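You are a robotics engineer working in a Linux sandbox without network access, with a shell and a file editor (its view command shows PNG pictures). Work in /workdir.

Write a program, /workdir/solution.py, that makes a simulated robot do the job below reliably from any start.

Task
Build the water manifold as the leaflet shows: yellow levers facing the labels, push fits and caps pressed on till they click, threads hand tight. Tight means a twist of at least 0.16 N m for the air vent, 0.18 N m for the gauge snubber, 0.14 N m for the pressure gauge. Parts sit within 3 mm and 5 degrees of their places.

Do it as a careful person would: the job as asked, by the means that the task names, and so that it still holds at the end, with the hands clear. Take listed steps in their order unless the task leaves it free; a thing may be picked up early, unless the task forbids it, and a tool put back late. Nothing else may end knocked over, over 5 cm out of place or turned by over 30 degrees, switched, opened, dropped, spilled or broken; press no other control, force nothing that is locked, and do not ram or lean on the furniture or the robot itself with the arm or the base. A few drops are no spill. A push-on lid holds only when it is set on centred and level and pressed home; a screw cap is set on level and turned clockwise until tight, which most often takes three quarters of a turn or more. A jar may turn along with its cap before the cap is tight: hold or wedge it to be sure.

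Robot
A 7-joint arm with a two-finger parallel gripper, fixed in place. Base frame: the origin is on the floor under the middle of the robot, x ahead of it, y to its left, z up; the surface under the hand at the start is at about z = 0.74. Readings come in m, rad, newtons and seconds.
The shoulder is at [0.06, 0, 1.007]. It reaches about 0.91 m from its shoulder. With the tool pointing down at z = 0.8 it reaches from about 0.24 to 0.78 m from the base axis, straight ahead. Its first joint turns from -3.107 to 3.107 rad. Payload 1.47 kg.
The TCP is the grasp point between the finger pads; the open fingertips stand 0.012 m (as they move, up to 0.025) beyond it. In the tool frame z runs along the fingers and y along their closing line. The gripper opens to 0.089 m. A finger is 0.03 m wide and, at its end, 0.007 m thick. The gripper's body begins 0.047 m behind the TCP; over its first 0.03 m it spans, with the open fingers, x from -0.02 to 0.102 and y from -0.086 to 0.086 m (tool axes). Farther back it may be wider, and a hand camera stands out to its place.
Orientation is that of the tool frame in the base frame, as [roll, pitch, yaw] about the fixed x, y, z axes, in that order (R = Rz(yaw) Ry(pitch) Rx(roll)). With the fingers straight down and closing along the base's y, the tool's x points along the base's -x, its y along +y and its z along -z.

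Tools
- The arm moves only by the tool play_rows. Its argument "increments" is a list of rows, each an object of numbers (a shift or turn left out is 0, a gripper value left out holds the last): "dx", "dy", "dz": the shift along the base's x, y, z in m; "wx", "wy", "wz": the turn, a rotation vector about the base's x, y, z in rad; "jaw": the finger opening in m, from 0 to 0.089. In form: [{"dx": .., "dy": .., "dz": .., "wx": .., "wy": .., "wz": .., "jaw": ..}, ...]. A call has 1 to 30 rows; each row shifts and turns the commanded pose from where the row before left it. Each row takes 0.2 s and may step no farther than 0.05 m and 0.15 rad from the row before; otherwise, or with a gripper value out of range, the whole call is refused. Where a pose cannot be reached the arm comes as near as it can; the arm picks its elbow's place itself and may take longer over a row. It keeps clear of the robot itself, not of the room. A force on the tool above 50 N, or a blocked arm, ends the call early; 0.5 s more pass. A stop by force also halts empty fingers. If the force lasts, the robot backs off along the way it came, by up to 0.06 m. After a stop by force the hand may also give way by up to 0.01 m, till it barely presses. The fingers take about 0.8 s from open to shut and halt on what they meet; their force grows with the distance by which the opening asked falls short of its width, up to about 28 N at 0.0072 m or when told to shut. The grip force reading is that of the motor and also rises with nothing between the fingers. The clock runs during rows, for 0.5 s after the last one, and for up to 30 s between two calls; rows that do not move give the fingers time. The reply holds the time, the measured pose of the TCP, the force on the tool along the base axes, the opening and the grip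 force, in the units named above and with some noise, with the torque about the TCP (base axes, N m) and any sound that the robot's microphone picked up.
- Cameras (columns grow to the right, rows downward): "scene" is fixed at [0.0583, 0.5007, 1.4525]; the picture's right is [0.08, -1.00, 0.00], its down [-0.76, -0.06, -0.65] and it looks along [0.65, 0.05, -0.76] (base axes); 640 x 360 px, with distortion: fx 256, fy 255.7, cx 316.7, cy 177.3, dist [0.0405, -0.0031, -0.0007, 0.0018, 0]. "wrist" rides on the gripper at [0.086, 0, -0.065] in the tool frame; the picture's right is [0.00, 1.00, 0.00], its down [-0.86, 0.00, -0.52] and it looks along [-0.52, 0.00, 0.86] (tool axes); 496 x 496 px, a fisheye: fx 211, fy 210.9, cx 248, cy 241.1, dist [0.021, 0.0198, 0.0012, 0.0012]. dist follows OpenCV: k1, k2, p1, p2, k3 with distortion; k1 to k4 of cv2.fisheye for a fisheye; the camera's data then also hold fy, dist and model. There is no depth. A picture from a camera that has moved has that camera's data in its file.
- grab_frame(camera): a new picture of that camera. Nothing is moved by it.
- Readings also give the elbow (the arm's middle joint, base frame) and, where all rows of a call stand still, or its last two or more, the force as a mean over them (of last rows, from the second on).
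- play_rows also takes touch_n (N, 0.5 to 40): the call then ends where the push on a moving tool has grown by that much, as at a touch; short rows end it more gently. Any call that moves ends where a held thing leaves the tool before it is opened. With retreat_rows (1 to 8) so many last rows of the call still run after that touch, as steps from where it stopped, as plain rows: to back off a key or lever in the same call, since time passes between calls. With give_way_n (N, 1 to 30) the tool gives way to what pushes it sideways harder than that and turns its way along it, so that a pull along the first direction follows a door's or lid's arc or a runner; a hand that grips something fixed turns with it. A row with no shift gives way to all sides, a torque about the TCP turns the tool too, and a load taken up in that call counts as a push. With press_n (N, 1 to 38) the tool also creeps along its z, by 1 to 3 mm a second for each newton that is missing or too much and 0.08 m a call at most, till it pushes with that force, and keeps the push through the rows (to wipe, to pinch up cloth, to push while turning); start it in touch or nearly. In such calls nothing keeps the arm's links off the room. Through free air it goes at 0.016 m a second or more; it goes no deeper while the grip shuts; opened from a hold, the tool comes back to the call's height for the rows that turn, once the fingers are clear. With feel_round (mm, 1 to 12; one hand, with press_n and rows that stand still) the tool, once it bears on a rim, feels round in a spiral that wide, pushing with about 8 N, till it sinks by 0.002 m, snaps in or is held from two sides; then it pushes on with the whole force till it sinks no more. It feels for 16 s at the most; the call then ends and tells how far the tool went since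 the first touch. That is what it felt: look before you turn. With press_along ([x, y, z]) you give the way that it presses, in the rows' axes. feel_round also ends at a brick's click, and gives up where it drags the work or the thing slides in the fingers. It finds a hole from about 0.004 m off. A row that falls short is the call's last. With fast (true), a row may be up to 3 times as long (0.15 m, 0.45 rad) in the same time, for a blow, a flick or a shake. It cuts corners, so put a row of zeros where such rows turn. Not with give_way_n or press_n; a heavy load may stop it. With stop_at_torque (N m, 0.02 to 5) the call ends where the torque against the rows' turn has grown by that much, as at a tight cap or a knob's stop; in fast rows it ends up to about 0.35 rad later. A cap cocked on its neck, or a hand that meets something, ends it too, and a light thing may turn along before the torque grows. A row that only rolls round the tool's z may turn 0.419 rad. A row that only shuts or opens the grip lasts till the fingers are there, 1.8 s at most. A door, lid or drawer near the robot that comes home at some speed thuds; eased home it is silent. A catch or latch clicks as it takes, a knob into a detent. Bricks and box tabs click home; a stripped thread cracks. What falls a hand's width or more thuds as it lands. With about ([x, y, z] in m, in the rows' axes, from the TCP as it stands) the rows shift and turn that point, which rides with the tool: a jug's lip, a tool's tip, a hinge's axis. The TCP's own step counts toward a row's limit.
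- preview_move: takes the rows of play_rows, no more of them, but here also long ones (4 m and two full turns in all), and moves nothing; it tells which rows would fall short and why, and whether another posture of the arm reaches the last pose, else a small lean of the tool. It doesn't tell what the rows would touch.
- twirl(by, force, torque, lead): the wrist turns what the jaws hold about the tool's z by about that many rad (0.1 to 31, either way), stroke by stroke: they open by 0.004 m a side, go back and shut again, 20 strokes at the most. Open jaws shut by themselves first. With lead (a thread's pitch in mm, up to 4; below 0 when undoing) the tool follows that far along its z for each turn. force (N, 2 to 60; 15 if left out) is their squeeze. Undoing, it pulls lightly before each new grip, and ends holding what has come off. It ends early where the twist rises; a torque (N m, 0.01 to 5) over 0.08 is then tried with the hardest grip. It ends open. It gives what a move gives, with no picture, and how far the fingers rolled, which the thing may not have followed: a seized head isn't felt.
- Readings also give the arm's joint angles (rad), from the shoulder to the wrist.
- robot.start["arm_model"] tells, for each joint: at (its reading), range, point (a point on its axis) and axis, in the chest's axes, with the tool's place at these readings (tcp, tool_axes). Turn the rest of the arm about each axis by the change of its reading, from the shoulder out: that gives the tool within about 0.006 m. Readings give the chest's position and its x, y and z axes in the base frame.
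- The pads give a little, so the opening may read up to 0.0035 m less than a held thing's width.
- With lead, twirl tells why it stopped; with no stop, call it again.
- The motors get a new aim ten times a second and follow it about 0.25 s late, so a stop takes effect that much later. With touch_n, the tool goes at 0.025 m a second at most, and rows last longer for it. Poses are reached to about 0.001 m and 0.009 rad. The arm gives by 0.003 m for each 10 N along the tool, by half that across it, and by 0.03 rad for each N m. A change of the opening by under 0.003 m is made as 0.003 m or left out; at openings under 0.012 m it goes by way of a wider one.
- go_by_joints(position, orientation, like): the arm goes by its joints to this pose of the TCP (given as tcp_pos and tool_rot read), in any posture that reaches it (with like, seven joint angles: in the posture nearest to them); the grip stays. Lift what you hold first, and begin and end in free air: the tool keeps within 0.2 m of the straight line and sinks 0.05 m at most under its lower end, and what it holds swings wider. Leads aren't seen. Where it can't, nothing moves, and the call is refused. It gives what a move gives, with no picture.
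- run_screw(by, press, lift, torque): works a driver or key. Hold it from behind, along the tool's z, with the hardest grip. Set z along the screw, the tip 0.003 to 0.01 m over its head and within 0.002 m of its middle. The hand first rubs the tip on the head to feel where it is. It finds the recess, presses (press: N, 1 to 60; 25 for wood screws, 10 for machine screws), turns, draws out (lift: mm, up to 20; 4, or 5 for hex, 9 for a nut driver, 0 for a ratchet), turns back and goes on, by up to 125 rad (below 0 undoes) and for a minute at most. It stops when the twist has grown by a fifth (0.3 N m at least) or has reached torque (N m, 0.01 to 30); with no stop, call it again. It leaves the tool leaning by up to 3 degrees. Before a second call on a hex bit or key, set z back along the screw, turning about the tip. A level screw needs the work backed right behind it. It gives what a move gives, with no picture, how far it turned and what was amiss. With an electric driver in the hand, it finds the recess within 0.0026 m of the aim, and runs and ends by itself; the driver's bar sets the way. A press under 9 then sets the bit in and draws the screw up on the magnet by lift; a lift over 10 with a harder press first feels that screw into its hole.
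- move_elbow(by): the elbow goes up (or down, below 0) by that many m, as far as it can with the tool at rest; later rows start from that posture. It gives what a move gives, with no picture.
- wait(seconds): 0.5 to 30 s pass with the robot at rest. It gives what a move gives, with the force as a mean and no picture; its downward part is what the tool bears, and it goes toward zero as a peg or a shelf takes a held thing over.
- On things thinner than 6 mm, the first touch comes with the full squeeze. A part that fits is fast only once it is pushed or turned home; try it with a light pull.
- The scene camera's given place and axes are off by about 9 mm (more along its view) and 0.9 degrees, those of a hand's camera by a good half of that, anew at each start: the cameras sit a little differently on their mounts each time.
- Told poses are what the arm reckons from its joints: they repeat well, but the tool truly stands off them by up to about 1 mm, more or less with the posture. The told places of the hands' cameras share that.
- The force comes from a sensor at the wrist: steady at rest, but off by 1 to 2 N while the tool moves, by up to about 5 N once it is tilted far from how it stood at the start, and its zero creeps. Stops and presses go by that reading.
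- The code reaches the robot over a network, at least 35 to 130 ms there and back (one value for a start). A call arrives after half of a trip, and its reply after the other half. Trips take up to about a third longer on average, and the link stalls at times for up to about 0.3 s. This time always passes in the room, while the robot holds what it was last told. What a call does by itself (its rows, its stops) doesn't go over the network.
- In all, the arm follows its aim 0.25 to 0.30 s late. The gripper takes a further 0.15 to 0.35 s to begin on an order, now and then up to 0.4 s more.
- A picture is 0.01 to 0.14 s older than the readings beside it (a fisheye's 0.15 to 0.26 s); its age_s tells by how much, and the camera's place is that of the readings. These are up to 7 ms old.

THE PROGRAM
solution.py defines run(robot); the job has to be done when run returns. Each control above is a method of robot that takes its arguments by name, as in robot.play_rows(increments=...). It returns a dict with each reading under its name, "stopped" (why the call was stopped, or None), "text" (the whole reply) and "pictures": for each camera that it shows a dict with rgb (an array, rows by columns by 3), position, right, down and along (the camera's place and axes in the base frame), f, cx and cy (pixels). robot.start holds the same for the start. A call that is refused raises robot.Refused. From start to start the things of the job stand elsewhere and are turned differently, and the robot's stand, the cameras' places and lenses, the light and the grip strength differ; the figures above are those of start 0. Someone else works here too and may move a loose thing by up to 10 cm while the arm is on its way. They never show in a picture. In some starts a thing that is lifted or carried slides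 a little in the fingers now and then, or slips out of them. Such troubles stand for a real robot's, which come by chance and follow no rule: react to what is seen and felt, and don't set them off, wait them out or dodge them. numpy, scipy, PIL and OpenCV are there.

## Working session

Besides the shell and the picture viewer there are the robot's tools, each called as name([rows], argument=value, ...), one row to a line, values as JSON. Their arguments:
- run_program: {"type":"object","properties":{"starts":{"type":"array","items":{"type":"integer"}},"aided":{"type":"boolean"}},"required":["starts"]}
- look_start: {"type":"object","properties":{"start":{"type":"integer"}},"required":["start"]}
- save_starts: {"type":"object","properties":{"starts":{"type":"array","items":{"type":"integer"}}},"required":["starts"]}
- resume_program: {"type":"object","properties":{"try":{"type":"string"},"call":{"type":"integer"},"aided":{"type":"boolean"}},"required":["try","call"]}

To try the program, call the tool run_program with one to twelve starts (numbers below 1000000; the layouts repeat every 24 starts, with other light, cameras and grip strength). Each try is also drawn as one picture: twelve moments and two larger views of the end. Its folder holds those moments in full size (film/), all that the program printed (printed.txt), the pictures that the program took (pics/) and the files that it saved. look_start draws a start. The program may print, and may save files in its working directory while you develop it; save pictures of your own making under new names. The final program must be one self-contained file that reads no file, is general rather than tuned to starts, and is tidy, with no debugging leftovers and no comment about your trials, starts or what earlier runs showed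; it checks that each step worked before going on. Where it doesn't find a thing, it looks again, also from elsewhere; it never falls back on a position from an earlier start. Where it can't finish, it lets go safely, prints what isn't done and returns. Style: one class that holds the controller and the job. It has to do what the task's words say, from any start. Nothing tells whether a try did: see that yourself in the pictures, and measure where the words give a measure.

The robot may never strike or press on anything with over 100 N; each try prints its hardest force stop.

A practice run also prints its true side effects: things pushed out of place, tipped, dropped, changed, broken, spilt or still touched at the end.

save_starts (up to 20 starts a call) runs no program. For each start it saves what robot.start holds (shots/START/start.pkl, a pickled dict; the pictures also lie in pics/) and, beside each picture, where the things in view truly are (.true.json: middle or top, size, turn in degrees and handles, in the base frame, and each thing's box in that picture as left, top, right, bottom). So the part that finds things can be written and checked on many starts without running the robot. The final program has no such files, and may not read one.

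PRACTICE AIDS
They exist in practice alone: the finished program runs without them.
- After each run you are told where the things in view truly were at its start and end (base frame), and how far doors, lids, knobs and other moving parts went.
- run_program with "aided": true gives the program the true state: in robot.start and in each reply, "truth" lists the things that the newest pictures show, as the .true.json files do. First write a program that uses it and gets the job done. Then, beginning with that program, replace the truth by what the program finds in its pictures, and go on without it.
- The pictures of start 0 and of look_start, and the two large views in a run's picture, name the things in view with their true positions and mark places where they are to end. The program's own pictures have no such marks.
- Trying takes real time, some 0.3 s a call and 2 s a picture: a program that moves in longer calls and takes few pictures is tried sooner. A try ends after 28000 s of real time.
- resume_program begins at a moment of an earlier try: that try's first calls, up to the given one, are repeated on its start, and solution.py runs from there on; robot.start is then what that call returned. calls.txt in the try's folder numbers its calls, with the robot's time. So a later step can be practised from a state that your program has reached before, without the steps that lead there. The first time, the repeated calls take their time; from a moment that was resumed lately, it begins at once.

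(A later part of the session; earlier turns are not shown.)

```bash
cd /workdir; cat > sheet.py <<'E'
import sys,cv2,numpy as np,glob,os
run=sys.argv[1]; calls=[int(c) for c in sys.argv[2].split(',')]; cols=int(sys.argv[3]) if len(sys.argv)>3 else 3
fs=sorted(glob.glob(f'runs/{run}/pics/*_wrist.png'),key=lambda f:int(os.path.basename(f).split('_')[0]))[1:]
grabs=[int(l.split()[0]) for l in open(f'runs/{run}/calls.txt') if 'grab' in l]
m=dict(zip(grabs,fs)); ims=[]
for c in calls:
    im=cv2.imread(m[c]); cv2.putText(im,str(c),(5,25),0,0.8,(0,255,255),2); ims.append(im)
while len(ims)%cols: ims.append(np.zeros_like(ims[0]))
cv2.imwrite('sheet.png',np.vstack([np.hstack(ims[i:i+cols]) for i in range(0,len(ims),cols)]))
E
python3 sheet.py 031_start16 386,398,415,553,556,568 3; awk '$2>=1420 && $2<2000' runs/031_start16/calls.txt | awk '{printf "%s:%s:%s ", $1,int($2),substr($4,1,2)} END {print ""}' | cut -c1-3000
```

```text
693:1420:pl 694:1422:wa 695:1422:gr 696:1424:pl 697:1425:wa 698:1426:gr 699:1462:pl 700:1464:pl 701:1467:pl 702:1468:pl 703:1469:pl 704:1478:pl 705:1479:pl 706:1480:wa 707:1481:pl 708:1484:pl 709:1485:pl 710:1486:pl 711:1488:pl 712:1489:pl 713:1491:pl 714:1493:pl 715:1497:pl 716:1498:wa 717:1499:gr 718:1502:pl 719:1503:wa 720:1504:gr 721:1507:pl 722:1508:wa 723:1508:gr 724:1512:pl 725:1513:wa 726:1514:gr 727:1516:pl 728:1518:wa 729:1518:gr 730:1521:pl 731:1522:wa 732:1522:gr 733:1525:pl 734:1528:go 735:1532:pl 736:1533:wa 737:1533:gr 738:1536:pl 739:1537:wa 740:1537:gr 741:1541:pl 742:1543:wa 743:1543:gr 744:1547:pl 745:1548:wa 746:1548:gr 747:1550:pl 748:1552:wa 749:1552:gr 750:1557:pl 751:1558:wa 752:1558:gr 753:1562:pl 754:1563:wa 755:1563:gr 756:1567:pl 757:1568:wa 758:1568:gr 759:1571:pl 760:1572:wa 761:1572:gr 762:1576:pl 763:1577:wa 764:1577:gr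 765:1611:pl 766:1612:wa 767:1612:gr 768:1616:pl 769:1617:wa 770:1617:gr 771:1620:pl 772:1621:wa 773:1621:gr 774:1625:pl 775:1626:wa 776:1626:gr 777:1636:pl 778:1637:wa 779:1637:gr 780:1641:pl 781:1642:wa 782:1642:gr 783:1645:pl 784:1646:wa 785:1647:gr 786:1650:pl 787:1651:wa 788:1651:gr 789:1660:pl 790:1661:wa 791:1661:gr 792:1664:pl 793:1666:wa 794:1666:gr 795:1669:pl 796:1670:wa 797:1670:gr 798:1673:pl 799:1674:wa 800:1674:gr 801:1678:pl 802:1679:wa 803:1679:gr 804:1683:pl 805:1684:wa 806:1684:gr 807:1687:pl 808:1688:wa 809:1688:gr 810:1692:pl 811:1693:wa 812:1694:gr 813:1697:pl 814:1698:wa 815:1698:gr 816:1701:pl 817:1702:wa 818:1703:gr 819:1705:pl 820:1706:wa 821:1707:gr 822:1710:pl 823:1711:wa 824:1711:gr 825:1715:pl 826:1716:wa 827:1716:gr 828:1720:pl 829:1721:wa 830:1721:gr 831:1724:pl 832:1725:wa 833:1725:gr 834:1728:pl 835:1729:wa 836:1729:gr 837:1763:pl 838:1764:wa 839:1764:gr 840:1768:pl 841:1769:wa 842:1769:gr 843:1772:pl 844:1773:wa 845:1773:gr 846:1777:pl 847:1778:wa 848:1778:gr 849:1784:pl 850:1785:wa 851:1785:gr 852:1789:pl 853:1790:wa 854:1790:gr 855:1794:pl 856:1795:wa 857:1795:gr 858:1798:pl 859:1800:wa 860:1800:gr 861:1808:pl 862:1809:pl 863:1812:pl 864:1814:pl 865:1815:pl 866:1822:pl 867:1825:mo 868:1826:pl 869:1828:wa 870:1828:pl 871:1832:pl 872:1832:pl 873:1834:pl 874:1835:pl 875:1837:pl 876:1838:pl 877:1843:pl 878:1846:go 879:1853:pl 880:1854:wa 881:1854:gr 882:1858:pl 883:1859:wa 884:1859:gr 885:1863:pl 886:1864:wa 887:1864:gr 888:1868:pl 889:1869:wa 890:1869:gr 891:1872:pl 892:1873:wa 893:1873:gr 894:1877:pl 895:1878:wa 896:1878:gr 897:1881:pl 898:1882:wa 899:1882:gr 900:1885:pl 901:1886:wa 902:1887:gr 903:1891:pl 904:1892:wa 905:1892:gr 906:1896:pl 907:1897:wa 908:1897:gr 909:1902:pl 910:1903:go 911:1907:pl 912:1908:wa 913:1908:gr 914:1914:pl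 915:1915:wa 916:1915:gr 917:1918:pl 918:1920:wa 919:1920:gr 920:1924:pl 921:1925:wa 922:1925:gr 923:1928:pl 924:1929:wa 925:1929:gr 926:1933:pl 927:1934:wa 928:1934:gr 929:1968:pl 930:1969:wa 931:1969:gr 932:1972:pl 933:1973:wa 934:1973:gr 935:1976:pl 936:1978:wa 937:1978:gr 938:1981:pl 939:1982:wa 940:1982:gr 941:1994:pl 942:1995:wa 
```

View /workdir/sheet.png

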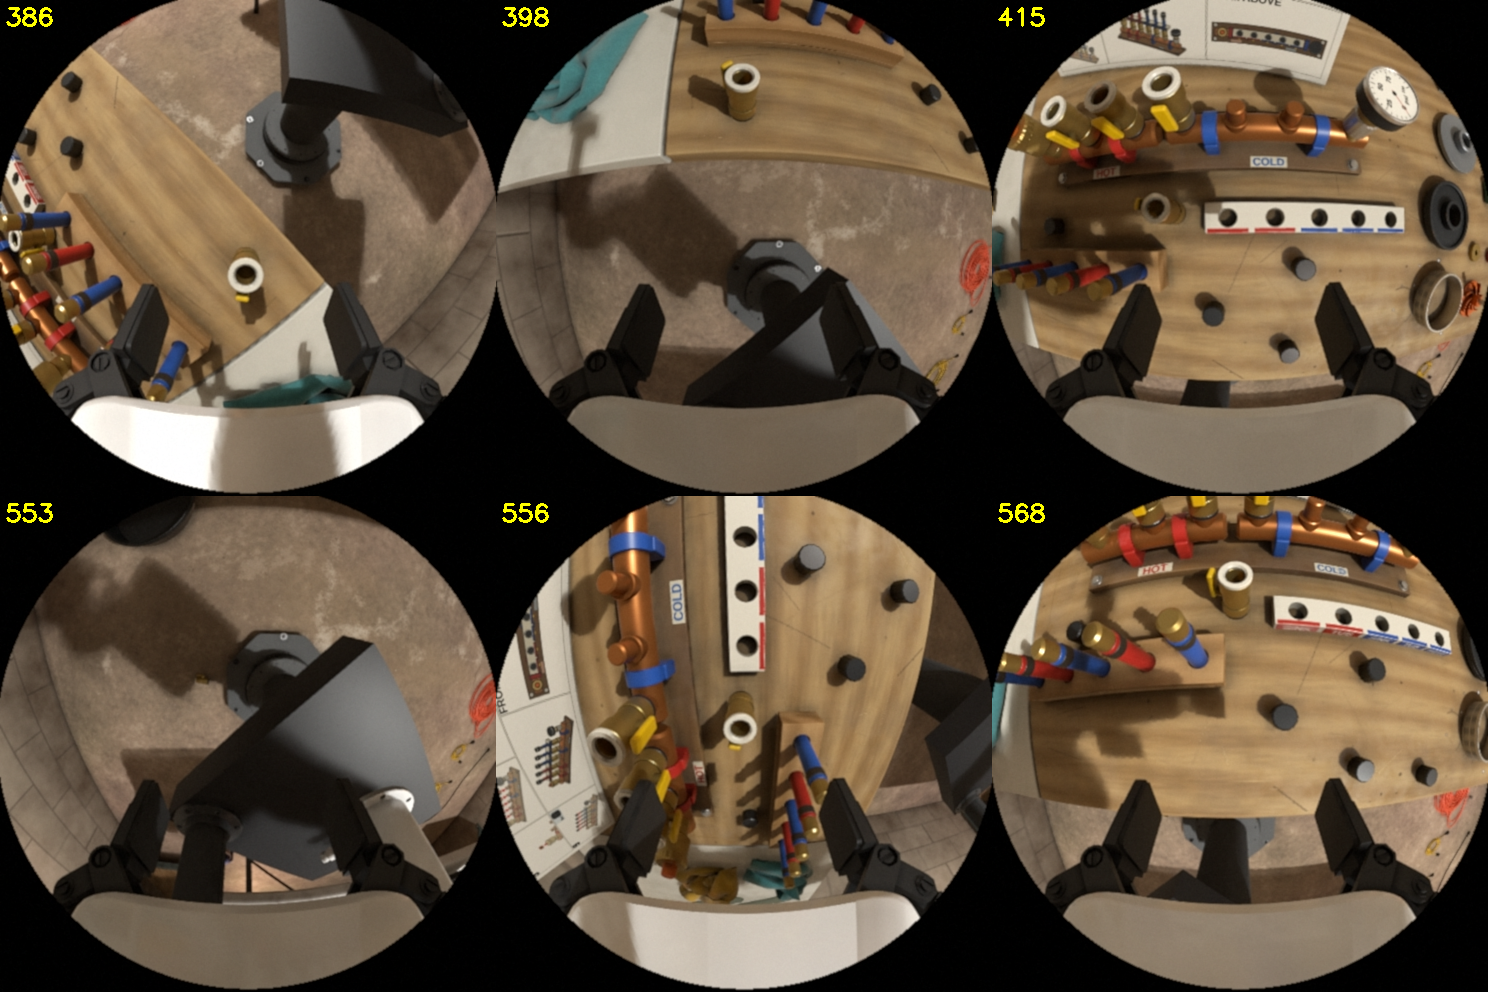

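```bash
cd /workdir; cat src/e_move.py
```

```text
    # ---- Moving ----

    def measured(self):
        return np.array(self.reply["tcp_pos"]), Rotation.from_euler("xyz", self.reply["tool_rot"]).as_matrix()

    def load(self):
        """The force on the tool since it was last tared."""
        return np.array(self.reply["ft_force"]) - self.tare

    def note(self, reply):
        self.reply = reply
        self.clicked |= any(line.startswith("heard") and ("snap" in line or "click" in line)
                            for line in reply["text"].splitlines())
        if self.held and self.jaw == 0 and reply["finger_gap"] < self.held.grip.least - 5 * MM:
            name, self.held = self.held.part.name, None
            raise Trouble(f"the {name} isn't between the fingers")

    def play(self, steps, jaw=None, **options):
        """Run through steps, each a pose or a finger gap; return whether a touch or a twist ended them."""
        for first in range(0, len(steps), 30):
            rows, start, (pos, rot) = [], self.pos, (self.pos, self.rot)
            for step in steps[first:first + 30]:
                if np.isscalar(step):
                    rows.append({"jaw": float(step)})
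                    continue
                shift, twist = np.round(step[0] - pos, 4), np.round(rotation_vector(step[1] @ rot.T), 4)
                pos, rot = pos + shift, rotation(twist) @ rot
                rows.append(dict(zip(("dx", "dy", "dz", "wx", "wy", "wz"), map(float, [*shift, *twist]))))
            if jaw is not None and first == 0:
                rows[0]["jaw"] = float(jaw)
            self.reply = self.robot.play_rows(increments=rows, **options)
            self.pos, self.rot, self.jaw = pos, rot, [self.jaw, *(row["jaw"] for row in rows if "jaw" in row)][-1]
            stopped, text = self.reply["stopped"], self.reply["text"]
            if stopped and "row's line" in text:
                way = unit(pos - start)
                self.pos = start + way * (way @ (self.measured()[0] - start))
            elif stopped or "now the measured" in text or "out of reach" in text:
                self.pos, self.rot = self.measured()
            self.note(self.robot.wait(seconds=1.0) if "left the tool" in text else self.reply)
            if stopped and not options:
                raise Trouble(f"the arm was stopped: {stopped}")
            if stopped or "out of reach" in text:
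                return bool(stopped)
        return False

    def line(self, pos, rot=None, step=0.04):
        """The poses on the straight way from the commanded pose to another."""
        twist = np.zeros(3) if rot is None else rotation_vector(rot @ self.rot.T)
        count = int(max(np.linalg.norm(pos - self.pos) / step, np.linalg.norm(twist) / 0.13)) + 1
        return [(self.pos + share * (pos - self.pos), rotation(share * twist) @ self.rot)
                for share in np.arange(1, count + 1) / count]

    def shift(self, by, **options):
        return self.play(self.line(self.pos + by), **options)

    def settle(self, pos, offset=np.zeros(3)):
        """Bring a point of the tool exactly over a place."""
        for _ in range(4):
            tcp, rot = self.measured()
            error = (pos - tcp - rot @ offset) * [1, 1, 0]
            if np.linalg.norm(error) < 0.55 * MM:
                break
            self.shift(0.7 * error)

    def postures(self, pos, rot):
        """Joint angles with the elbow up for tool poses, and whether each pose is in easy reach."""
        arm, azimuth = self.arm, self.polar(pos)[1]
        angles = np.tile([0, 0.3, 0, 1.5, 0, 1.2, 0], (len(pos), 1))
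        angles[:, 0], angles[:, 6] = azimuth, wrap(azimuth - hand_heading(rot))
        for _ in range(20):
            frame, origin, points, axes = np.eye(3)[None], np.zeros((len(pos), 3)), [], []
            for point, axis, angle in zip(arm.points, arm.axes, (angles - arm.at).T):
                points.append(origin + frame @ point)
                frame = frame @ rotation(np.outer(angle, axis))
                origin = points[-1] - frame @ point
                axes.append(frame @ axis)
            tcp, axes = origin + frame @ arm.tcp, np.array(axes)
            error = np.c_[pos - tcp, 0.3 * rotation_vector(rot @ (frame @ arm.rot).transpose(0, 2, 1))]
            slopes = np.dstack([np.cross(axes, tcp - np.array(points)), 0.3 * axes]).transpose(1, 0, 2)
            slopes[:, 2] = 0
            change = slopes @ np.linalg.solve(slopes.transpose(0, 2, 1) @ slopes + 3e-4 * np.eye(6), error[..., None])
            angles = np.clip(angles + np.clip(change[..., 0], -0.4, 0.4), *arm.limits.T)
        return angles, (np.linalg.norm(error, axis=1) < 0.5 * MM) & (self.polar(pos)[0] > 0.2)

    def in_reach(self, pos, rot, wary=False):
        """Whether tool poses, and those some way above them, are in easy reach and haven't failed before.

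        If wary, the wrist has to stay well bent, and the hand has to get up over all that stands near.
        """
        if not len(pos):
            return np.zeros(0, bool)
        above = pos + 0.07 * UP
        if wary:
            above[:, 2] = np.maximum(above[:, 2], tops_near(pos, self.known_posts(), 0.09) + 0.045)
        angles, reached = self.postures(np.vstack([pos, above]), np.vstack([rot, rot]))
        reached = (reached & ((angles[:, 5] > BENT) | (not wary))).reshape(2, -1).all(0)
        for way in self.failed:
            reached &= (np.linalg.norm(pos - way.tcp, axis=1) > 0.02) | ((rot * way.tool).sum((1, 2)) < 2.9)
        return reached

    def polar(self, pos):
        """The distance and direction of places from the shoulder, seen from above."""
        x, y, _ = (pos - self.shoulder).T
        return np.hypot(x, y), np.arctan2(y, x)

    def obstacles(self, *others):
        """The posts of all that stands on the bench, leaving out some parts."""
        parts = [part for part in self.loose + self.fitted if not any(part is other for other in others)]
        return np.vstack([self.fixtures, self.clutter, *map(posts_of, parts)])

    def clear_height(self, pos, rot, jaw, floor=OVER_SMALL_PARTS):
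        """The lowest height of the TCP at which the hand, and what it holds, passes over everything and a floor."""
        if self.held:
            width = self.held.grip.width
            points = np.vstack([hand_points(width, width),
                                self.held.offset + part_points(self.held.part.name) @ self.held.twist.T])
        else:
            points = hand_points(jaw, jaw)
        points = pos + points @ rot.T
        return pos[2] + max(lift_needed(points, self.obstacles()), self.origin[2] + floor - points[:, 2].min())

    def route(self, pos, rot, jaw, hub=None):
        """Poses that rise, swing over the obstacles and come down at a goal, if need be by way of a hub's radius."""
        def describe(pos, rot):
            radius, azimuth = self.polar(pos)
            heading = hand_heading(rot)
            tilt = rotation_vector(turn(-heading) @ rot @ hand(0.0, 0.0).T)
            return np.r_[radius, azimuth, wrap(heading - azimuth), tilt]

        def pose(radius, azimuth, heading, *tilt):
            return (self.shoulder + radius * turn(azimuth)[:, 0],
                    turn(azimuth + heading) @ rotation(np.array(tilt)) @ hand(0.0, 0.0))

        stops = [describe(self.pos, self.rot), describe(pos, rot)]
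        if abs(stops[0][2]) > 2.5 and stops[0][2] * self.reply["joint angles"][6] > 0:
            stops[0][2] -= np.copysign(2 * np.pi, stops[0][2])
        mild = [np.r_[stop[:3], stop[3:] * min(1.0, MILD_LEAN / (np.linalg.norm(stop[3:]) + 1e-9))] for stop in stops]
        if np.linalg.norm(stops[1] - stops[0]) < 0.5:
            mild = stops
        stops[1:1] = [mild[0], *(np.r_[hub, stop[1:]] for stop in mild if hub), mild[1]]
        poses = [pose(*stops[0])]
        for start, end in itertools.pairwise(stops):
            change = end - start
            count = np.ceil(max(np.hypot(change[0], change[1] * max(start[0], end[0])) / 0.036,
                                np.linalg.norm([change[1] + change[2], *change[3:]]) / 0.135))
            poses += [pose(*(start + change * k / count)) for k in np.arange(count) + 1]
        floor = OVER_SMALL_PARTS if self.held else OVER_RISERS
        needed = np.array([self.clear_height(*pose, jaw, floor) for pose in poses])
        needed = np.max([needed, np.r_[needed[1:], pos[2]], np.r_[self.pos[2], needed[:-1]]], 0)
        heights = np.minimum(np.maximum.accumulate(needed), np.maximum.accumulate(needed[::-1])[::-1])
        order = np.arange(len(poses))
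        heights = (heights - 0.03 * abs(order[:, None] - order)).max(1)

        def upright(pos, rot, start, end):
            return [(np.r_[pos[:2], z], rot) for z in np.linspace(start, end, int(abs(end - start) / 0.04) + 2)[1:]]

        return (upright(self.pos, self.rot, self.pos[2], heights[0])
                + [(np.r_[place[:2], z], way) for (place, way), z in zip(poses, heights)]
                + [(np.r_[pos[:2], heights[-1]], rot)] + upright(pos, rot, heights[-1], pos[2]))

    def travel(self, pos, rot, jaw=None):
        """Go to a pose over all obstacles; the fingers take a new gap once they are up."""
        for attempt in range(3):
            if attempt or abs(self.reply["joint angles"][2]) > (1.6 if self.held else 1.15):
                self.straighten()
            for hub in (None, 0.5):
                poses = self.route(pos, rot, self.jaw if jaw is None else max(jaw, self.jaw), hub)
                reached = self.postures(*map(np.array, zip(*poses)))[1]
                if reached[np.argmax(reached):].all():
                    break
            if jaw is not None and jaw != self.jaw:
                risen = next((k for k, (a, b) in enumerate(itertools.pairwise(poses)) if b[0][2] < a[0][2] + 1e-6), -1)
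                if poses[risen][0][2] > self.pos[2] + 2 * MM:
                    self.play(poses[:risen + 1])
                    if np.linalg.norm(self.pos - poses[risen][0]) > 4 * MM:
                        continue
                poses = poses[risen + 1:]
            self.play(poses, jaw)
            for allowed in (2 * MM, 2 * MM, 4 * MM):
                tcp, tool = self.measured()
                miss = max(np.linalg.norm(tcp - pos), 0.14 * np.linalg.norm(rotation_vector(tool @ rot.T)))
                if miss < allowed:
                    return
                self.pos, self.rot = tcp, tool
                if miss < 0.015:
                    self.play(self.line(pos, rot))
        raise Trouble("the arm doesn't get to its goal")

    def approach(self, pos, rot, jaw=None):
        """Travel to a pose; where the hand leans steeply, stop above it first and bring the elbow up."""
        if rot[2, 2] < -np.cos(MILD_LEAN):
            return self.travel(pos, rot, jaw)
        self.travel(pos + 0.05 * UP, rot, jaw)
        with contextlib.suppress(self.robot.Refused):
            self.note(self.robot.move_elbow(by=0.2))
        self.play(self.line(pos, rot))

    def straighten(self):
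        """Rise high above the bench, and bring the arm back to its elbow-up posture."""
        azimuth = self.polar(self.pos)[1]
        for radius in (0.45, 0.55, 0.38):
            pos, rot = self.shoulder + radius * turn(azimuth)[:, 0] + 0.07 * UP, hand(azimuth, 0.0)
            self.play(self.route(pos, rot, self.jaw))
            if self.pos[2] < pos[2] - 0.03:
                self.play(self.route(np.r_[pos[:2], self.clear_height(pos, rot, self.jaw)], rot, self.jaw))
                continue
            with contextlib.suppress(self.robot.Refused):
                self.note(self.robot.go_by_joints(
                    position=pos.tolist(), orientation=Rotation.from_matrix(rot).as_euler("xyz").tolist(),
                    like=self.postures(pos[None], rot[None])[0][0].tolist()))
                self.pos, self.rot = self.measured()
                return

    def ease(self):
        """Take the load off the tool."""
        self.play(self.line(*self.measured()))
        for _ in range(4):
            if np.linalg.norm(self.load()) < 4:
                break
            self.shift(MM * self.load() * [0.15, 0.15, 0.5])

    def let_go(self):
        width, self.held = self.reply["finger_gap"], None
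        self.play([min(WIDE, width + SLACK)])
```

```bash
cd /workdir; cat src/a_head.py src/d_class.py
```

```text
"""Builds the water manifold of the leaflet with a seven-joint arm and a wrist camera.

The bench is surveyed from many sides, and the parts are found by their outlines and tints. Each is then taken,
started on its seat by feel, screwed or pressed home, and looked at before the next one. A part that has been moved
or has fallen is searched for again and, if need be, stood up.

A part is a record of its name and its pose (pos of its foot, rot). Obstacles are posts: rows of x, y, radius and top.
A way is a plan to move a part: the grip, the tool's pose that takes it (tcp, tool) and the pose that it is to get.
"""

import contextlib
import functools
import itertools
from types import SimpleNamespace as Record

import cv2
import numpy as np
from scipy.optimize import least_squares
from scipy.spatial.transform import Rotation

MM = 0.001
DEG = np.pi / 180
UP = np.array([0.0, 0.0, 1.0])
BENCH_HEIGHT = 0.74
WIDE = 0.089
CAMERA = np.array([0.086, 0.0, -0.065])
FINGER_ROW, PALM_ROW = 272, 365

# The manifold's frame: x from the hot end to the cold end, y away from the labels, z up from the bench.
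BENCH = (-0.43, 0.57, -0.38, 0.26)
WORKPLACE = (-0.40, 0.40, -0.38, 0.26)
OTHER_THINGS = 0.28
CELL = 3 * MM
LEVEL = 6 * MM
LEAFLET_LEAN = 30 * DEG
PLATE = (0.2, 0.038)
HOT_PORT, COLD_PORT = -0.165, 0.165
STUBS = -0.103 + 0.05 * np.arange(5)
CLAMPS = ((-0.135, (0.8, 0.3)), (-0.076, (0.8, 0.3)), (0.0205, (-0.6, 0.8)), (0.128, (-0.6, 0.8)))

# Round shapes are stacks of drums: radius, lower and upper height. Boxes are two opposite corners.
STUB = MM * np.array([(10.2, 50, 57.5), (7.9, 57.5, 76.5)])
PORT = MM * np.array([(11.4, 50, 58), (7.9, 58, 68.5)])
LEVER = MM * np.array([(-5.5, -22.5, 23), (5.5, -18.5, 58)])
BAR = MM * np.array([(-124, -16, 0), (124, 16, 14)])
BAR_HOLES = 0.05 * np.arange(-2, 3)
LABEL = MM * np.array([(x, -16, z) for x in range(-18, 19, 4) for z in (2, 5, 8, 11, 13)])

# Tints are log brightness, red against green and blue against green, each compared with the bench's wood.
BRASS, STEEL, WHITE = (-0.2, 0.01, -0.23), (0.0, -0.09, 0.16), (0.65, -0.17, 0.27)
GREY, BORE, HOLE = (-0.4, -0.17, 0.29), (-1.3, 0.12, -0.18), (-0.8, -0.1, 0.15)
RED, BLUE = (-0.7, 0.8, 0.03), (-0.6, -0.37, 0.72)
ORANGE, YELLOW = (0.0, 0.46, -0.38), (-0.1, 0.02, -0.8)
BLACK, PEARL, RUST = (-0.9, -0.1, 0.22), (0.2, -0.09, 0.18), (-0.3, 0.46, -0.3)
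TINT_SPREAD = np.array([0.65, 0.16, 0.2], np.float32)
SURE, SURE_ON_SEAT = 0.08, 0.05


# The hand's leans in degrees, each with what it costs when ways to do a step are compared.
LEANS = ((25, 0.0), (12, 1.5), (0, 2.5), (38, 3.0))


def make_grip(width, height, lean, cost, ahead=0, centre=(0, 0), flat=False):
    """A way to hold a part, from millimetres and degrees.

    height is where the fingers end above its foot; ahead is how far it sits toward the pads' front edge;
    centre is the middle of the grip in its own frame; a flat grip closes along the part's y only.
    """
    return Record(width=MM * width, least=MM * width, height=MM * height, lean=DEG * lean, cost=cost, ahead=MM * ahead,
                  centre=MM * np.array([*centre, 0]), flat=flat, pinch=False)


def round_grips(width, *heights):
    return [make_grip(width, height, lean, cost + 1.2 * k + ahead / 2, ahead)
            for k, height in enumerate(heights) for lean, cost in LEANS
            for ahead in (0, 8) if not ahead or (k == 0 and lean < 20)]


def make_kind(count, drums, rim, tints, grips, foot=0):
    """A kind of part, from millimetres.

    rim is the radius and height of its plainest circle; tints are the rings seen from above, by inner radius,
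    outer radius, height and tint; foot is its height in its rack.
    """
    drums = MM * np.array(drums, float).reshape(-1, 3)
    return Record(count=count, drums=drums, rim=MM * np.array(rim), foot=MM * foot,
                  width=grips[0].width, height=max(drums[:, 2], default=BAR[1, 2]),
                  tints=[(MM * inner, MM * outer, MM * level, tint) for inner, outer, level, tint in tints],
                  grips=sorted(grips, key=lambda grip: grip.cost))


RISER = [(7.9, 0, 72.5), (8.8, 72.5, 79.5), (7.9, 79.5, 85), (7.3, 85, 100), (5.5, 100, 102)]
OVER_LEVER = [make_grip(36, 34, lean, cost + 12, centre=(0, -4.5), flat=True) for lean, cost in LEANS]
UNDER_RISER = [make_grip(27, 34, 45, 8, ahead=8), make_grip(27, 30, 52, 9, ahead=8)]
ALONG_BAR = [make_grip(32, 3, 0, abs(x) / 30, centre=(x, 0), flat=True)
             for x in (0, 35, -35, 70, -70, 90, -90, 105, -105)]
KINDS = {
    "gauge snubber": make_kind(1, [(14.4, 0, 24), (7.8, 24, 35.5)], (14.3, 25),
                               [(10, 13, 25, STEEL), (0, 6, 36.4, BRASS)], round_grips(28.6, 4, 11)),
    "pressure gauge": make_kind(1, [(12, 0, 19), (24.5, 19, 33), (23.3, 33, 36)], (24, 38),
                                [(4, 19, 38, WHITE)], round_grips(50, 12, 22)),
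    "air vent": make_kind(1, [(12, 0, 18), (18.5, 18, 51.5), (4.5, 51.5, 62.5)], (18.5, 52),
                          [(7, 16, 52, BRASS)], round_grips(37, 25, 35)),
    "vent cap": make_kind(1, [(8.5, 0, 12.5)], (8.3, 13), [(0, 6, 13, ORANGE)], round_grips(16.6, 3)),
    "valve": make_kind(5, [(13.4, 0, 58.7)], (8, 59),
                       [(9.5, 12.5, 60, WHITE), (0, 6, 60, BORE)], round_grips(27, 34, 43) + OVER_LEVER + UNDER_RISER),
    "red riser": make_kind(2, RISER, (7.5, 102),
                           [(0, 5, 102, BRASS), (0, 4, 44, RED)], round_grips(17, 50, 68), 8),
    "blue riser": make_kind(3, RISER, (7.5, 102),
                            [(0, 5, 102, BRASS), (0, 4, 44, BLUE)], round_grips(17, 50, 68), 8),
    "label bar": make_kind(1, [], (10, 14), [(11.5, 13.5, 14, WHITE), (0, 7, 14, HOLE)], ALONG_BAR),
    "test cap": make_kind(5, [(12.2, 0, 19)], (12.5, 21), [(0, 10, 21, GREY)], round_grips(25, 4, 9)),
}

# The bands of the round parts' skins, from the foot up: radius and height at either edge in millimetres, and tint.
RISER_TIP = [(8.8, 73.5, 8.8, 78.5, BLACK), (7.3, 87, 7.3, 99, BRASS), (4, 102, 0, 102, BRASS)]
SKINS = {
    "gauge snubber": [(0, 0, 5, 0, BORE), (14.4, 2, 14.4, 22, STEEL), (13, 24, 10, 24, STEEL),
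                      (7.8, 27, 7.8, 34, BRASS), (6, 36, 0, 36, BRASS)],
    "pressure gauge": [(0, 0, 5, 0, BORE), (9, 0, 11, 0, BRASS), (12, 2, 12, 16, BRASS), (15, 19, 23, 19, BLACK),
                       (24.5, 21, 24.5, 31, BLACK), (19, 38, 4, 38, WHITE)],
    "air vent": [(0, 0, 5, 0, BORE), (12, 2, 12, 15, BRASS), (18.5, 20, 18.5, 50, BRASS), (16, 52, 7, 52, BRASS)],
    "vent cap": [(6, 0, 7.5, 0, RUST), (8.5, 2, 8.5, 11, RUST), (6, 13, 0, 13, ORANGE)],
    "valve": [(0, 0, 6, 0, BORE), (9.5, 0, 12, 0, BLACK), (13.2, 0.5, 13.2, 1.5, BLACK), (13.2, 6, 13.2, 52, BRASS),
              (13.4, 57, 13.4, 58.5, PEARL), (12.5, 60, 9.5, 60, WHITE), (6, 60, 0, 60, BORE)],
    "red riser": [(0, 0, 4, 0, BORE), (7.9, 3, 7.9, 35, RED), (7.9, 38, 7.9, 70, RED), *RISER_TIP],
    "blue riser": [(0, 0, 4, 0, BORE), (7.9, 3, 7.9, 35, BLUE), (7.9, 38, 7.9, 70, BLUE), *RISER_TIP],
    "test cap": [(9, 0, 11, 0, BLACK), (12.2, 2, 12.2, 18, BLACK), (10, 21, 0, 21, GREY)],
}

# How a round part may come to rest, sort by sort: its tilt in degrees and its height over the bench in millimetres.
REST_POSES = [[(0, 0)], [(180, 0)], [(90, 0)], [(0, 13), (180, 13), (90, 13), (0, 31), (180, 31), (90, 31)],
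              [(tilt, 0) for tilt in (25, 45, 60, 75, 105, 120, 135, 155)]]


def make_seat(name, along, entry, home, twist=0.0):
    """Where a part goes: the heights of its foot on entering and when home, and the twist that a thread needs."""
    return Record(name=name, along=along, entry=MM * entry, home=MM * home, twist=twist)


# The leaflet's steps, in order.
SEATS = [
    make_seat("gauge snubber", COLD_PORT, 68.5, 58, 0.18),
    make_seat("pressure gauge", COLD_PORT, 94.5, 84, 0.14),
    make_seat("air vent", HOT_PORT, 68.5, 59, 0.16),
    make_seat("vent cap", HOT_PORT, 122, 113),
    *(make_seat("valve", along, 76.5, 58) for along in STUBS),
    *(make_seat("red riser", along, 118, 98) for along in STUBS[:2]),
    *(make_seat("blue riser", along, 118, 98) for along in STUBS[2:]),
    make_seat("label bar", STUBS[2], 200, 118),
    *(make_seat("test cap", along, 200, 184.5) for along in STUBS),
]

# The survey's views: the camera's place in the manifold's frame, and the hand's heading and lean in degrees.
SURVEY = [(-0.25, 0.05, 0.27, 30, 34), (-0.13, 0.04, 0.25, -25, 26), (-0.03, 0.0, 0.24, 30, 15),
          (0.09, 0.03, 0.25, -30, 38), (0.21, 0.02, 0.26, 0, 26), (0.27, -0.12, 0.26, -50, 15),
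          (0.40, -0.16, 0.30, -50, 25), (0.24, -0.26, 0.25, -60, 32), (0.12, -0.15, 0.25, 0, 8),
          (0.09, -0.26, 0.25, 60, 30), (0.0, -0.12, 0.25, 45, 10), (-0.05, -0.26, 0.25, -60, 32),
          (-0.13, -0.09, 0.26, -20, 8), (-0.17, -0.26, 0.26, 45, 20), (-0.29, -0.22, 0.26, 45, 32),
          (-0.26, -0.07, 0.26, 0, 10)]

HEADINGS = np.arange(0, 360, 7.5) * DEG
SLACK = 10 * MM
MILD_LEAN = 39 * DEG
TIGHT = 2.0
PUSH = 33.0
SPARE_TWIST = 0.18
TWIST_STEP = 1.5 * DEG
THREAD_LEAD = 1.6 * MM
MOST_TURNS = 5.5
ATTEMPTS = 9
MOST_DEAD_ENDS = 3
MOST_MOVES = 12
RACK_TOP = 31 * MM
OVER_SMALL_PARTS, OVER_RISERS = 72 * MM, 128 * MM

# For a part in any pose: the hand's leans, the places of its middle in the tool frame, and the most a way may cost.
PINCH_LEANS = DEG * np.array([-37, -30, -23, -12, 0, 12, 25, 38, 53, 60, 67])
PINCH_PLACES = MM * np.array([(x, 0, z) for x in range(-50, 51, 2) for z in range(-20, 61, 2)])
MOST_COST = 30
ROLLS = (-11, 11, -22, 22)
PUSH_LEANS, PUSH_ROLLS = DEG * np.array([-30, -15, 0, 15, 30, 45, 60]), DEG * np.array([0, -18, 18, -35, 35])
CAP_TILT = 30
BENT = 0.4

# A part has entered once it is this far below the rim. The spots that it tries, ahead and aside, the likeliest first.
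BITE = 3.2 * MM
PROBES = sorted(((1.7 * MM * (ahead + aside % 2 / 2), 1.5 * MM * aside)
                 for ahead in range(-5, 6) for aside in range(-2, 3)),
                key=lambda spot: np.hypot(spot[0], 1.8 * spot[1]))[:25]


class Trouble(Exception):
    """A step can't be done as planned."""


class Fitter:
    """The controller and the job."""

    def __init__(self, robot):
        self.robot, self.reply = robot, robot.start
        self.pos, self.rot = self.measured()
        self.jaw, self.tare, self.clicked, self.fast = WIDE, np.zeros(3), False, False
        model, chest = robot.start["arm_model"], np.array(robot.start["chest position"])
        self.arm = Record(at=np.array(model["at"]), points=chest + model["point"], axes=unit(np.array(model["axis"])),
                          tcp=chest + model["tcp"], rot=np.transpose(model["tool_axes"]),
                          limits=np.array(model["range"]) + [0.1, -0.1])
        self.arm.limits[3] = 0.68, 3.02
        self.shoulder = self.arm.points[1]
        self.mount = np.zeros(6)
        self.origin, self.yaw = np.array([0.0, 0.0, BENCH_HEIGHT]), 0.0
        self.wood, self.chart = 0.0, None
        self.fixtures = self.clutter = np.zeros((0, 4))
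        self.seats, self.loose, self.fitted, self.held = list(SEATS), [], [], None
        self.failed, self.dead_ends = [], 0
```

run_program(starts=[18,19,20,21,22,23], aided=false)

```text
start 18: the program ran to its end; ended at 1324 s after 719 calls; force stops 0; side effects: none; picture: runs/032_start18/film.png
truly, at the start (base frame, m): label bar middle [0.587, 0.283, 0.747], turned -45.0 degrees; push-fit valve middle [0.213, 0.355, 0.77], turned -124.0 degrees; red riser middle [0.309, 0.483, 0.799], turned -45.0 degrees; test cap middle [0.392, 0.229, 0.75], turned 84.0 degrees; push-fit valve middle [0.361, 0.333, 0.77], turned 56.0 degrees; red riser middle [0.377, 0.415, 0.799], turned -45.0 degrees; test cap middle [0.463, 0.315, 0.75], turned -57.0 degrees; push-fit valve middle [0.425, 0.619, 0.77], turned 36.0 degrees; blue riser middle [0.275, 0.517, 0.799], turned -45.0 degrees; test cap middle [0.773, 0.332, 0.75], turned 114.0 degrees; push-fit valve middle [0.377, 0.541, 0.77], turned -68.0 degrees; blue riser middle [0.411, 0.381, 0.799], turned -45.0 degrees; test cap middle [0.578, 0.177, 0.75], turned -17.0 degrees; push-fit valve middle [0.312, 0.579, 0.77], turned 154.0 degrees; blue riser middle [0.343, 0.449, 0.799], turned -45.0 degrees; test cap middle [0.531, 0.117, 0.75], turned 38.0 degrees
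truly, at the end (base frame, m): label bar middle [0.551, 0.445, 0.865], turned -45.0 degrees; push-fit valve middle [0.477, 0.513, 0.828], turned -45.0 degrees; red riser middle [0.481, 0.517, 0.889], turned -113.0 degrees; test cap middle [0.551, 0.446, 0.935], turned 106.0 degrees; push-fit valve middle [0.583, 0.407, 0.828], turned -46.0 degrees; red riser middle [0.516, 0.482, 0.889], turned -106.0 degrees; test cap middle [0.482, 0.518, 0.935], turned -43.0 degrees; push-fit valve middle [0.548, 0.442, 0.828], turned -44.0 degrees; blue riser middle [0.551, 0.446, 0.889], turned -53.0 degrees; test cap middle [0.622, 0.375, 0.935], turned 106.0 degrees; push-fit valve middle [0.513, 0.478, 0.828], turned -47.0 degrees; blue riser middle [0.622, 0.375, 0.889], turned -31.0 degrees; test cap middle [0.587, 0.411, 0.935], turned 20.0 degrees; push-fit valve middle [0.619, 0.372, 0.828], turned -45.0 degrees; blue riser middle [0.587, 0.41, 0.889], turned -45.0 degrees; test cap middle [0.516, 0.482, 0.935], turned 82.0 degrees
The manifold is built.

start 19: the program ran to its end; ended at 1581 s after 883 calls; force stops 0; side effects: none; picture: runs/032_start19/film.png
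truly, at the start (base frame, m): label bar middle [0.569, 0.154, 0.747], turned 142.0 degrees; push-fit valve middle [0.415, 0.307, 0.77], turned 39.0 degrees; red riser middle [0.268, 0.373, 0.799], turned -44.0 degrees; test cap middle [0.295, 0.188, 0.75], turned 116.0 degrees; push-fit valve middle [0.288, 0.485, 0.77], turned -57.0 degrees; red riser middle [0.338, 0.307, 0.799], turned -44.0 degrees; test cap middle [0.44, 0.075, 0.75], turned -151.0 degrees; push-fit valve middle [0.34, 0.142, 0.77], turned 72.0 degrees; blue riser middle [0.234, 0.406, 0.799], turned -44.0 degrees; test cap middle [0.495, 0.055, 0.75], turned -132.0 degrees; push-fit valve middle [0.356, 0.502, 0.77], turned -99.0 degrees; blue riser middle [0.373, 0.274, 0.799], turned -44.0 degrees; test cap middle [0.399, 0.112, 0.75], turned 25.0 degrees; push-fit valve middle [0.326, 0.416, 0.77], turned 150.0 degrees; blue riser middle [0.303, 0.34, 0.799], turned -44.0 degrees; test cap middle [0.462, 0.026, 0.75], turned 69.0 degrees
truly, at the end (base frame, m): label bar middle [0.515, 0.34, 0.865], turned -45.0 degrees; push-fit valve middle [0.548, 0.301, 0.828], turned -46.0 degrees; red riser middle [0.445, 0.411, 0.889], turned -119.0 degrees; test cap middle [0.587, 0.269, 0.935], turned 96.0 degrees; push-fit valve middle [0.442, 0.407, 0.828], turned -47.0 degrees; red riser middle [0.481, 0.375, 0.889], turned 39.0 degrees; test cap middle [0.481, 0.375, 0.935], turned -99.0 degrees; push-fit valve middle [0.513, 0.336, 0.828], turned -45.0 degrees; blue riser middle [0.516, 0.34, 0.889], turned -51.0 degrees; test cap middle [0.517, 0.34, 0.935], turned -95.0 degrees; push-fit valve middle [0.477, 0.372, 0.828], turned -45.0 degrees; blue riser middle [0.587, 0.269, 0.889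], turned -21.0 degrees; test cap middle [0.445, 0.411, 0.935], turned 55.0 degrees; push-fit valve middle [0.583, 0.266, 0.828], turned -45.0 degrees; blue riser middle [0.552, 0.304, 0.889], turned -37.0 degrees; test cap middle [0.552, 0.304, 0.935], turned 122.0 degrees
Trouble with the label bar: the hand met something on its way to the label bar.
Trouble with the label bar: the hand met something on its way to the label bar.
The manifold is built.

start 20: the program ran to its end; ended at 1672 s after 889 calls; force stops 0; side effects: none; picture: runs/032_start20/film.png
truly, at the start (base frame, m): label bar middle [0.662, 0.056, 0.747], turned -44.0 degrees; push-fit valve middle [0.539, 0.409, 0.77], turned -79.0 degrees; red riser middle [0.38, 0.271, 0.799], turned -45.0 degrees; test cap middle [0.566, 0.047, 0.75], turned -70.0 degrees; push-fit valve middle [0.447, 0.423, 0.77], turned 60.0 degrees; red riser middle [0.448, 0.203, 0.799], turned -45.0 degrees; test cap middle [0.472, 0.027, 0.75], turned -49.0 degrees; push-fit valve middle [0.344, 0.156, 0.77], turned -115.0 degrees; blue riser middle [0.346, 0.305, 0.799], turned -45.0 degrees; test cap middle [0.53, 0.109, 0.75], turned 173.0 degrees; push-fit valve middle [0.631, -0.007, 0.77], turned 174.0 degrees; blue riser middle [0.481, 0.169, 0.799], turned -45.0 degrees; test cap middle [0.473, 0.098, 0.75], turned 34.0 degrees; push-fit valve middle [0.497, 0.245, 0.77], turned -78.0 degrees; blue riser middle [0.414, 0.237, 0.799], turned -45.0 degrees; test cap middle [0.662, -0.098, 0.75], turned -175.0 degrees
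truly, at the end (base frame, m): label bar middle [0.622, 0.235, 0.865], turned -45.0 degrees; push-fit valve middle [0.689, 0.16, 0.828], turned -45.0 degrees; red riser middle [0.587, 0.27, 0.889], turned 45.0 degrees; test cap middle [0.657, 0.199, 0.935], turned -86.0 degrees; push-fit valve middle [0.654, 0.195, 0.828], turned -46.0 degrees; red riser middle [0.552, 0.305, 0.889], turned 16.0 degrees; test cap middle [0.622, 0.234, 0.935], turned -71.0 degrees; push-fit valve middle [0.548, 0.301, 0.828], turned -45.0 degrees; blue riser middle [0.657, 0.199, 0.889], turned -112.0 degrees; test cap middle [0.693, 0.164, 0.935], turned 144.0 degrees; push-fit valve middle [0.583, 0.266, 0.828], turned -47.0 degrees; blue riser middle [0.622, 0.234, 0.889], turned -15.0 degrees; test cap middle [0.552, 0.305, 0.935], turned 49.0 degrees; push-fit valve middle [0.619, 0.23, 0.828], turned -46.0 degrees; blue riser middle [0.693, 0.163, 0.889], turned -105.0 degrees; test cap middle [0.587, 0.27, 0.935], turned -107.0 degrees
Trouble with the air vent: the air vent isn't between the fingers.
The manifold is built.

start 21: the program ran to its end; ended at 1447 s after 775 calls; force stops 0; side effects: none; picture: runs/032_start21/film.png
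truly, at the start (base frame, m): label bar middle [0.654, 0.228, 0.747], turned -45.0 degrees; push-fit valve middle [0.321, 0.369, 0.77], turned -158.0 degrees; red riser middle [0.393, 0.415, 0.799], turned -49.0 degrees; test cap middle [0.501, 0.122, 0.75], turned 162.0 degrees; push-fit valve middle [0.281, 0.306, 0.77], turned -141.0 degrees; red riser middle [0.456, 0.342, 0.799], turned -49.0 degrees; test cap middle [0.579, 0.227, 0.75], turned -110.0 degrees; push-fit valve middle [0.267, 0.434, 0.77], turned -106.0 degrees; blue riser middle [0.362, 0.451, 0.799], turned -49.0 degrees; test cap middle [0.495, 0.228, 0.75], turned -157.0 degrees; push-fit valve middle [0.39, 0.296, 0.77], turned 107.0 degrees; blue riser middle [0.488, 0.306, 0.799], turned -49.0 degrees; test cap middle [0.602, 0.13, 0.75], turned 113.0 degrees; push-fit valve middle [0.49, 0.418, 0.77], turned 37.0 degrees; blue riser middle [0.425, 0.379, 0.799], turned -49.0 degrees; test cap middle [0.624, -0.014, 0.75], turned -118.0 degrees
truly, at the end (base frame, m): label bar middle [0.622, 0.374, 0.865], turned -45.0 degrees; push-fit valve middle [0.619, 0.372, 0.828], turned -43.0 degrees; red riser middle [0.551, 0.446, 0.889], turned -117.0 degrees; test cap middle [0.552, 0.446, 0.935], turned -168.0 degrees; push-fit valve middle [0.583, 0.407, 0.828], turned -45.0 degrees; red riser middle [0.587, 0.41, 0.889], turned 39.0 degrees; test cap middle [0.587, 0.411, 0.935], turned -73.0 degrees; push-fit valve middle [0.548, 0.442, 0.828], turned -44.0 degrees; blue riser middle [0.693, 0.304, 0.889], turned -42.0 degrees; test cap middle [0.693, 0.304, 0.935], turned -127.0 degrees; push-fit valve middle [0.654, 0.336, 0.828], turned -45.0 degrees; blue riser middle [0.658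, 0.339, 0.889], turned -27.0 degrees; test cap middle [0.658, 0.339, 0.935], turned 159.0 degrees; push-fit valve middle [0.69, 0.301, 0.828], turned -44.0 degrees; blue riser middle [0.623, 0.375, 0.889], turned -35.0 degrees; test cap middle [0.623, 0.375, 0.935], turned -58.0 degrees
Trouble with the pressure gauge: the fingers didn't get the pressure gauge.
The manifold is built.

start 22: the program ran to its end; ended at 1734 s after 934 calls; force stops 0; side effects: none; picture: runs/032_start22/film.png
truly, at the start (base frame, m): label bar middle [0.489, 0.301, 0.747], turned -45.0 degrees; push-fit valve middle [0.234, 0.619, 0.77], turned -57.0 degrees; red riser middle [0.197, 0.541, 0.799], turned -45.0 degrees; test cap middle [0.48, 0.044, 0.75], turned 42.0 degrees; push-fit valve middle [0.257, 0.378, 0.77], turned -24.0 degrees; red riser middle [0.265, 0.473, 0.799], turned -45.0 degrees; test cap middle [0.602, 0.304, 0.75], turned -21.0 degrees; push-fit valve middle [0.366, 0.462, 0.77], turned 144.0 degrees; blue riser middle [0.163, 0.575, 0.799], turned -45.0 degrees; test cap middle [0.182, 0.406, 0.75], turned 111.0 degrees; push-fit valve middle [0.363, 0.275, 0.77], turned -155.0 degrees; blue riser middle [0.299, 0.439, 0.799], turned -45.0 degrees; test cap middle [0.438, 0.204, 0.75], turned 124.0 degrees; push-fit valve middle [0.157, 0.476, 0.77], turned -138.0 degrees; blue riser middle [0.231, 0.507, 0.799], turned -45.0 degrees; test cap middle [0.347, 0.22, 0.75], turned -53.0 degrees
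truly, at the end (base frame, m): label bar middle [0.446, 0.481, 0.865], turned -44.0 degrees; push-fit valve middle [0.442, 0.478, 0.828], turned -45.0 degrees; red riser middle [0.375, 0.552, 0.889], turned -105.0 degrees; test cap middle [0.516, 0.41, 0.935], turned 88.0 degrees; push-fit valve middle [0.371, 0.548, 0.828], turned -44.0 degrees; red riser middle [0.41, 0.517, 0.889], turned -105.0 degrees; test cap middle [0.481, 0.447, 0.935], turned -35.0 degrees; push-fit valve middle [0.513, 0.407, 0.828], turned -45.0 degrees; blue riser middle [0.481, 0.446, 0.889], turned -64.0 degrees; test cap middle [0.445, 0.481, 0.935], turned 96.0 degrees; push-fit valve middle [0.407, 0.513, 0.828], turned -45.0 degrees; blue riser middle [0.445, 0.481, 0.889], turned -43.0 degrees; test cap middle [0.41, 0.517, 0.935], turned 155.0 degrees; push-fit valve middle [0.477, 0.443, 0.828], turned -45.0 degrees; blue riser middle [0.516, 0.41, 0.889], turned -59.0 degrees; test cap middle [0.375, 0.552, 0.935], turned -29.0 degrees
Trouble with the gauge snubber: the gauge snubber isn't between the fingers.
The manifold is built.

start 23: the program ran to its end; ended at 1488 s after 863 calls; force stops 0; side effects: none; picture: runs/032_start23/film.png
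truly, at the start (base frame, m): label bar middle [0.516, 0.212, 0.747], turned -45.0 degrees; push-fit valve middle [0.122, 0.361, 0.77], turned 141.0 degrees; red riser middle [0.238, 0.412, 0.799], turned -45.0 degrees; test cap middle [0.702, 0.234, 0.75], turned -117.0 degrees; push-fit valve middle [0.297, 0.45, 0.77], turned -63.0 degrees; red riser middle [0.306, 0.344, 0.799], turned -45.0 degrees; test cap middle [0.36, 0.153, 0.75], turned 96.0 degrees; push-fit valve middle [0.331, 0.578, 0.77], turned -24.0 degrees; blue riser middle [0.204, 0.446, 0.799], turned -45.0 degrees; test cap middle [0.365, 0.232, 0.75], turned -173.0 degrees; push-fit valve middle [0.182, 0.297, 0.77], turned 17.0 degrees; blue riser middle [0.34, 0.311, 0.799], turned -45.0 degrees; test cap middle [0.44, 0.205, 0.75], turned 152.0 degrees; push-fit valve middle [0.196, 0.363, 0.77], turned 53.0 degrees; blue riser middle [0.272, 0.378, 0.799], turned -45.0 degrees; test cap middle [0.475, 0.135, 0.75], turned 118.0 degrees
truly, at the end (base frame, m): label bar middle [0.479, 0.376, 0.865], turned -44.0 degrees; push-fit valve middle [0.477, 0.372, 0.828], turned -46.0 degrees; red riser middle [0.41, 0.446, 0.889], turned -113.0 degrees; test cap middle [0.517, 0.34, 0.935], turned -117.0 degrees; push-fit valve middle [0.513, 0.336, 0.828], turned -45.0 degrees; red riser middle [0.446, 0.41, 0.889], turned -105.0 degrees; test cap middle [0.481, 0.375, 0.935], turned 110.0 degrees; push-fit valve middle [0.442, 0.407, 0.828], turned -46.0 degrees; blue riser middle [0.516, 0.34, 0.889], turned -60.0 degrees; test cap middle [0.41, 0.446, 0.935], turned -158.0 degrees; push-fit valve middle [0.407, 0.442, 0.828], turned -46.0 degrees; blue riser middle [0.552, 0.305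, 0.889], turned -30.0 degrees; test cap middle [0.552, 0.305, 0.935], turned -168.0 degrees; push-fit valve middle [0.548, 0.301, 0.828], turned -44.0 degrees; blue riser middle [0.481, 0.375, 0.889], turned -45.0 degrees; test cap middle [0.446, 0.411, 0.935], turned 162.0 degrees
Trouble with the test cap: the fingers didn't get the test cap.
The manifold is built.
```

```bash
cd /workdir; ls runs/032_start18/film; python3 - <<'E'
import cv2,numpy as np,glob,os
ims=[]
for r in ['031_start12','031_start13','031_start14','031_start15','031_start17']+[f'032_start{k}' for k in range(18,24)]:
    fs=sorted(glob.glob(f'runs/{r}/pics/*_wrist.png'),key=lambda f:int(os.path.basename(f).split('_')[0]))
    im=cv2.imread(fs[-1])[20:300,30:470].copy(); cv2.putText(im,r[4:],(5,20),0,0.7,(0,255,255),2); ims.append(im)
ims.append(np.zeros_like(ims[0]))
cv2.imwrite('sheet.png',np.vstack([np.hstack(ims[i:i+3]) for i in range(0,12,3)]))
E
```

```text
00_0s.png
01_46s.png
02_86s.png
03_143s.png
04_209s.png
05_300s.png
06_432s.png
07_599s.png
08_834s.png
09_976s.png
10_1143s.png
11_1324s.png
```

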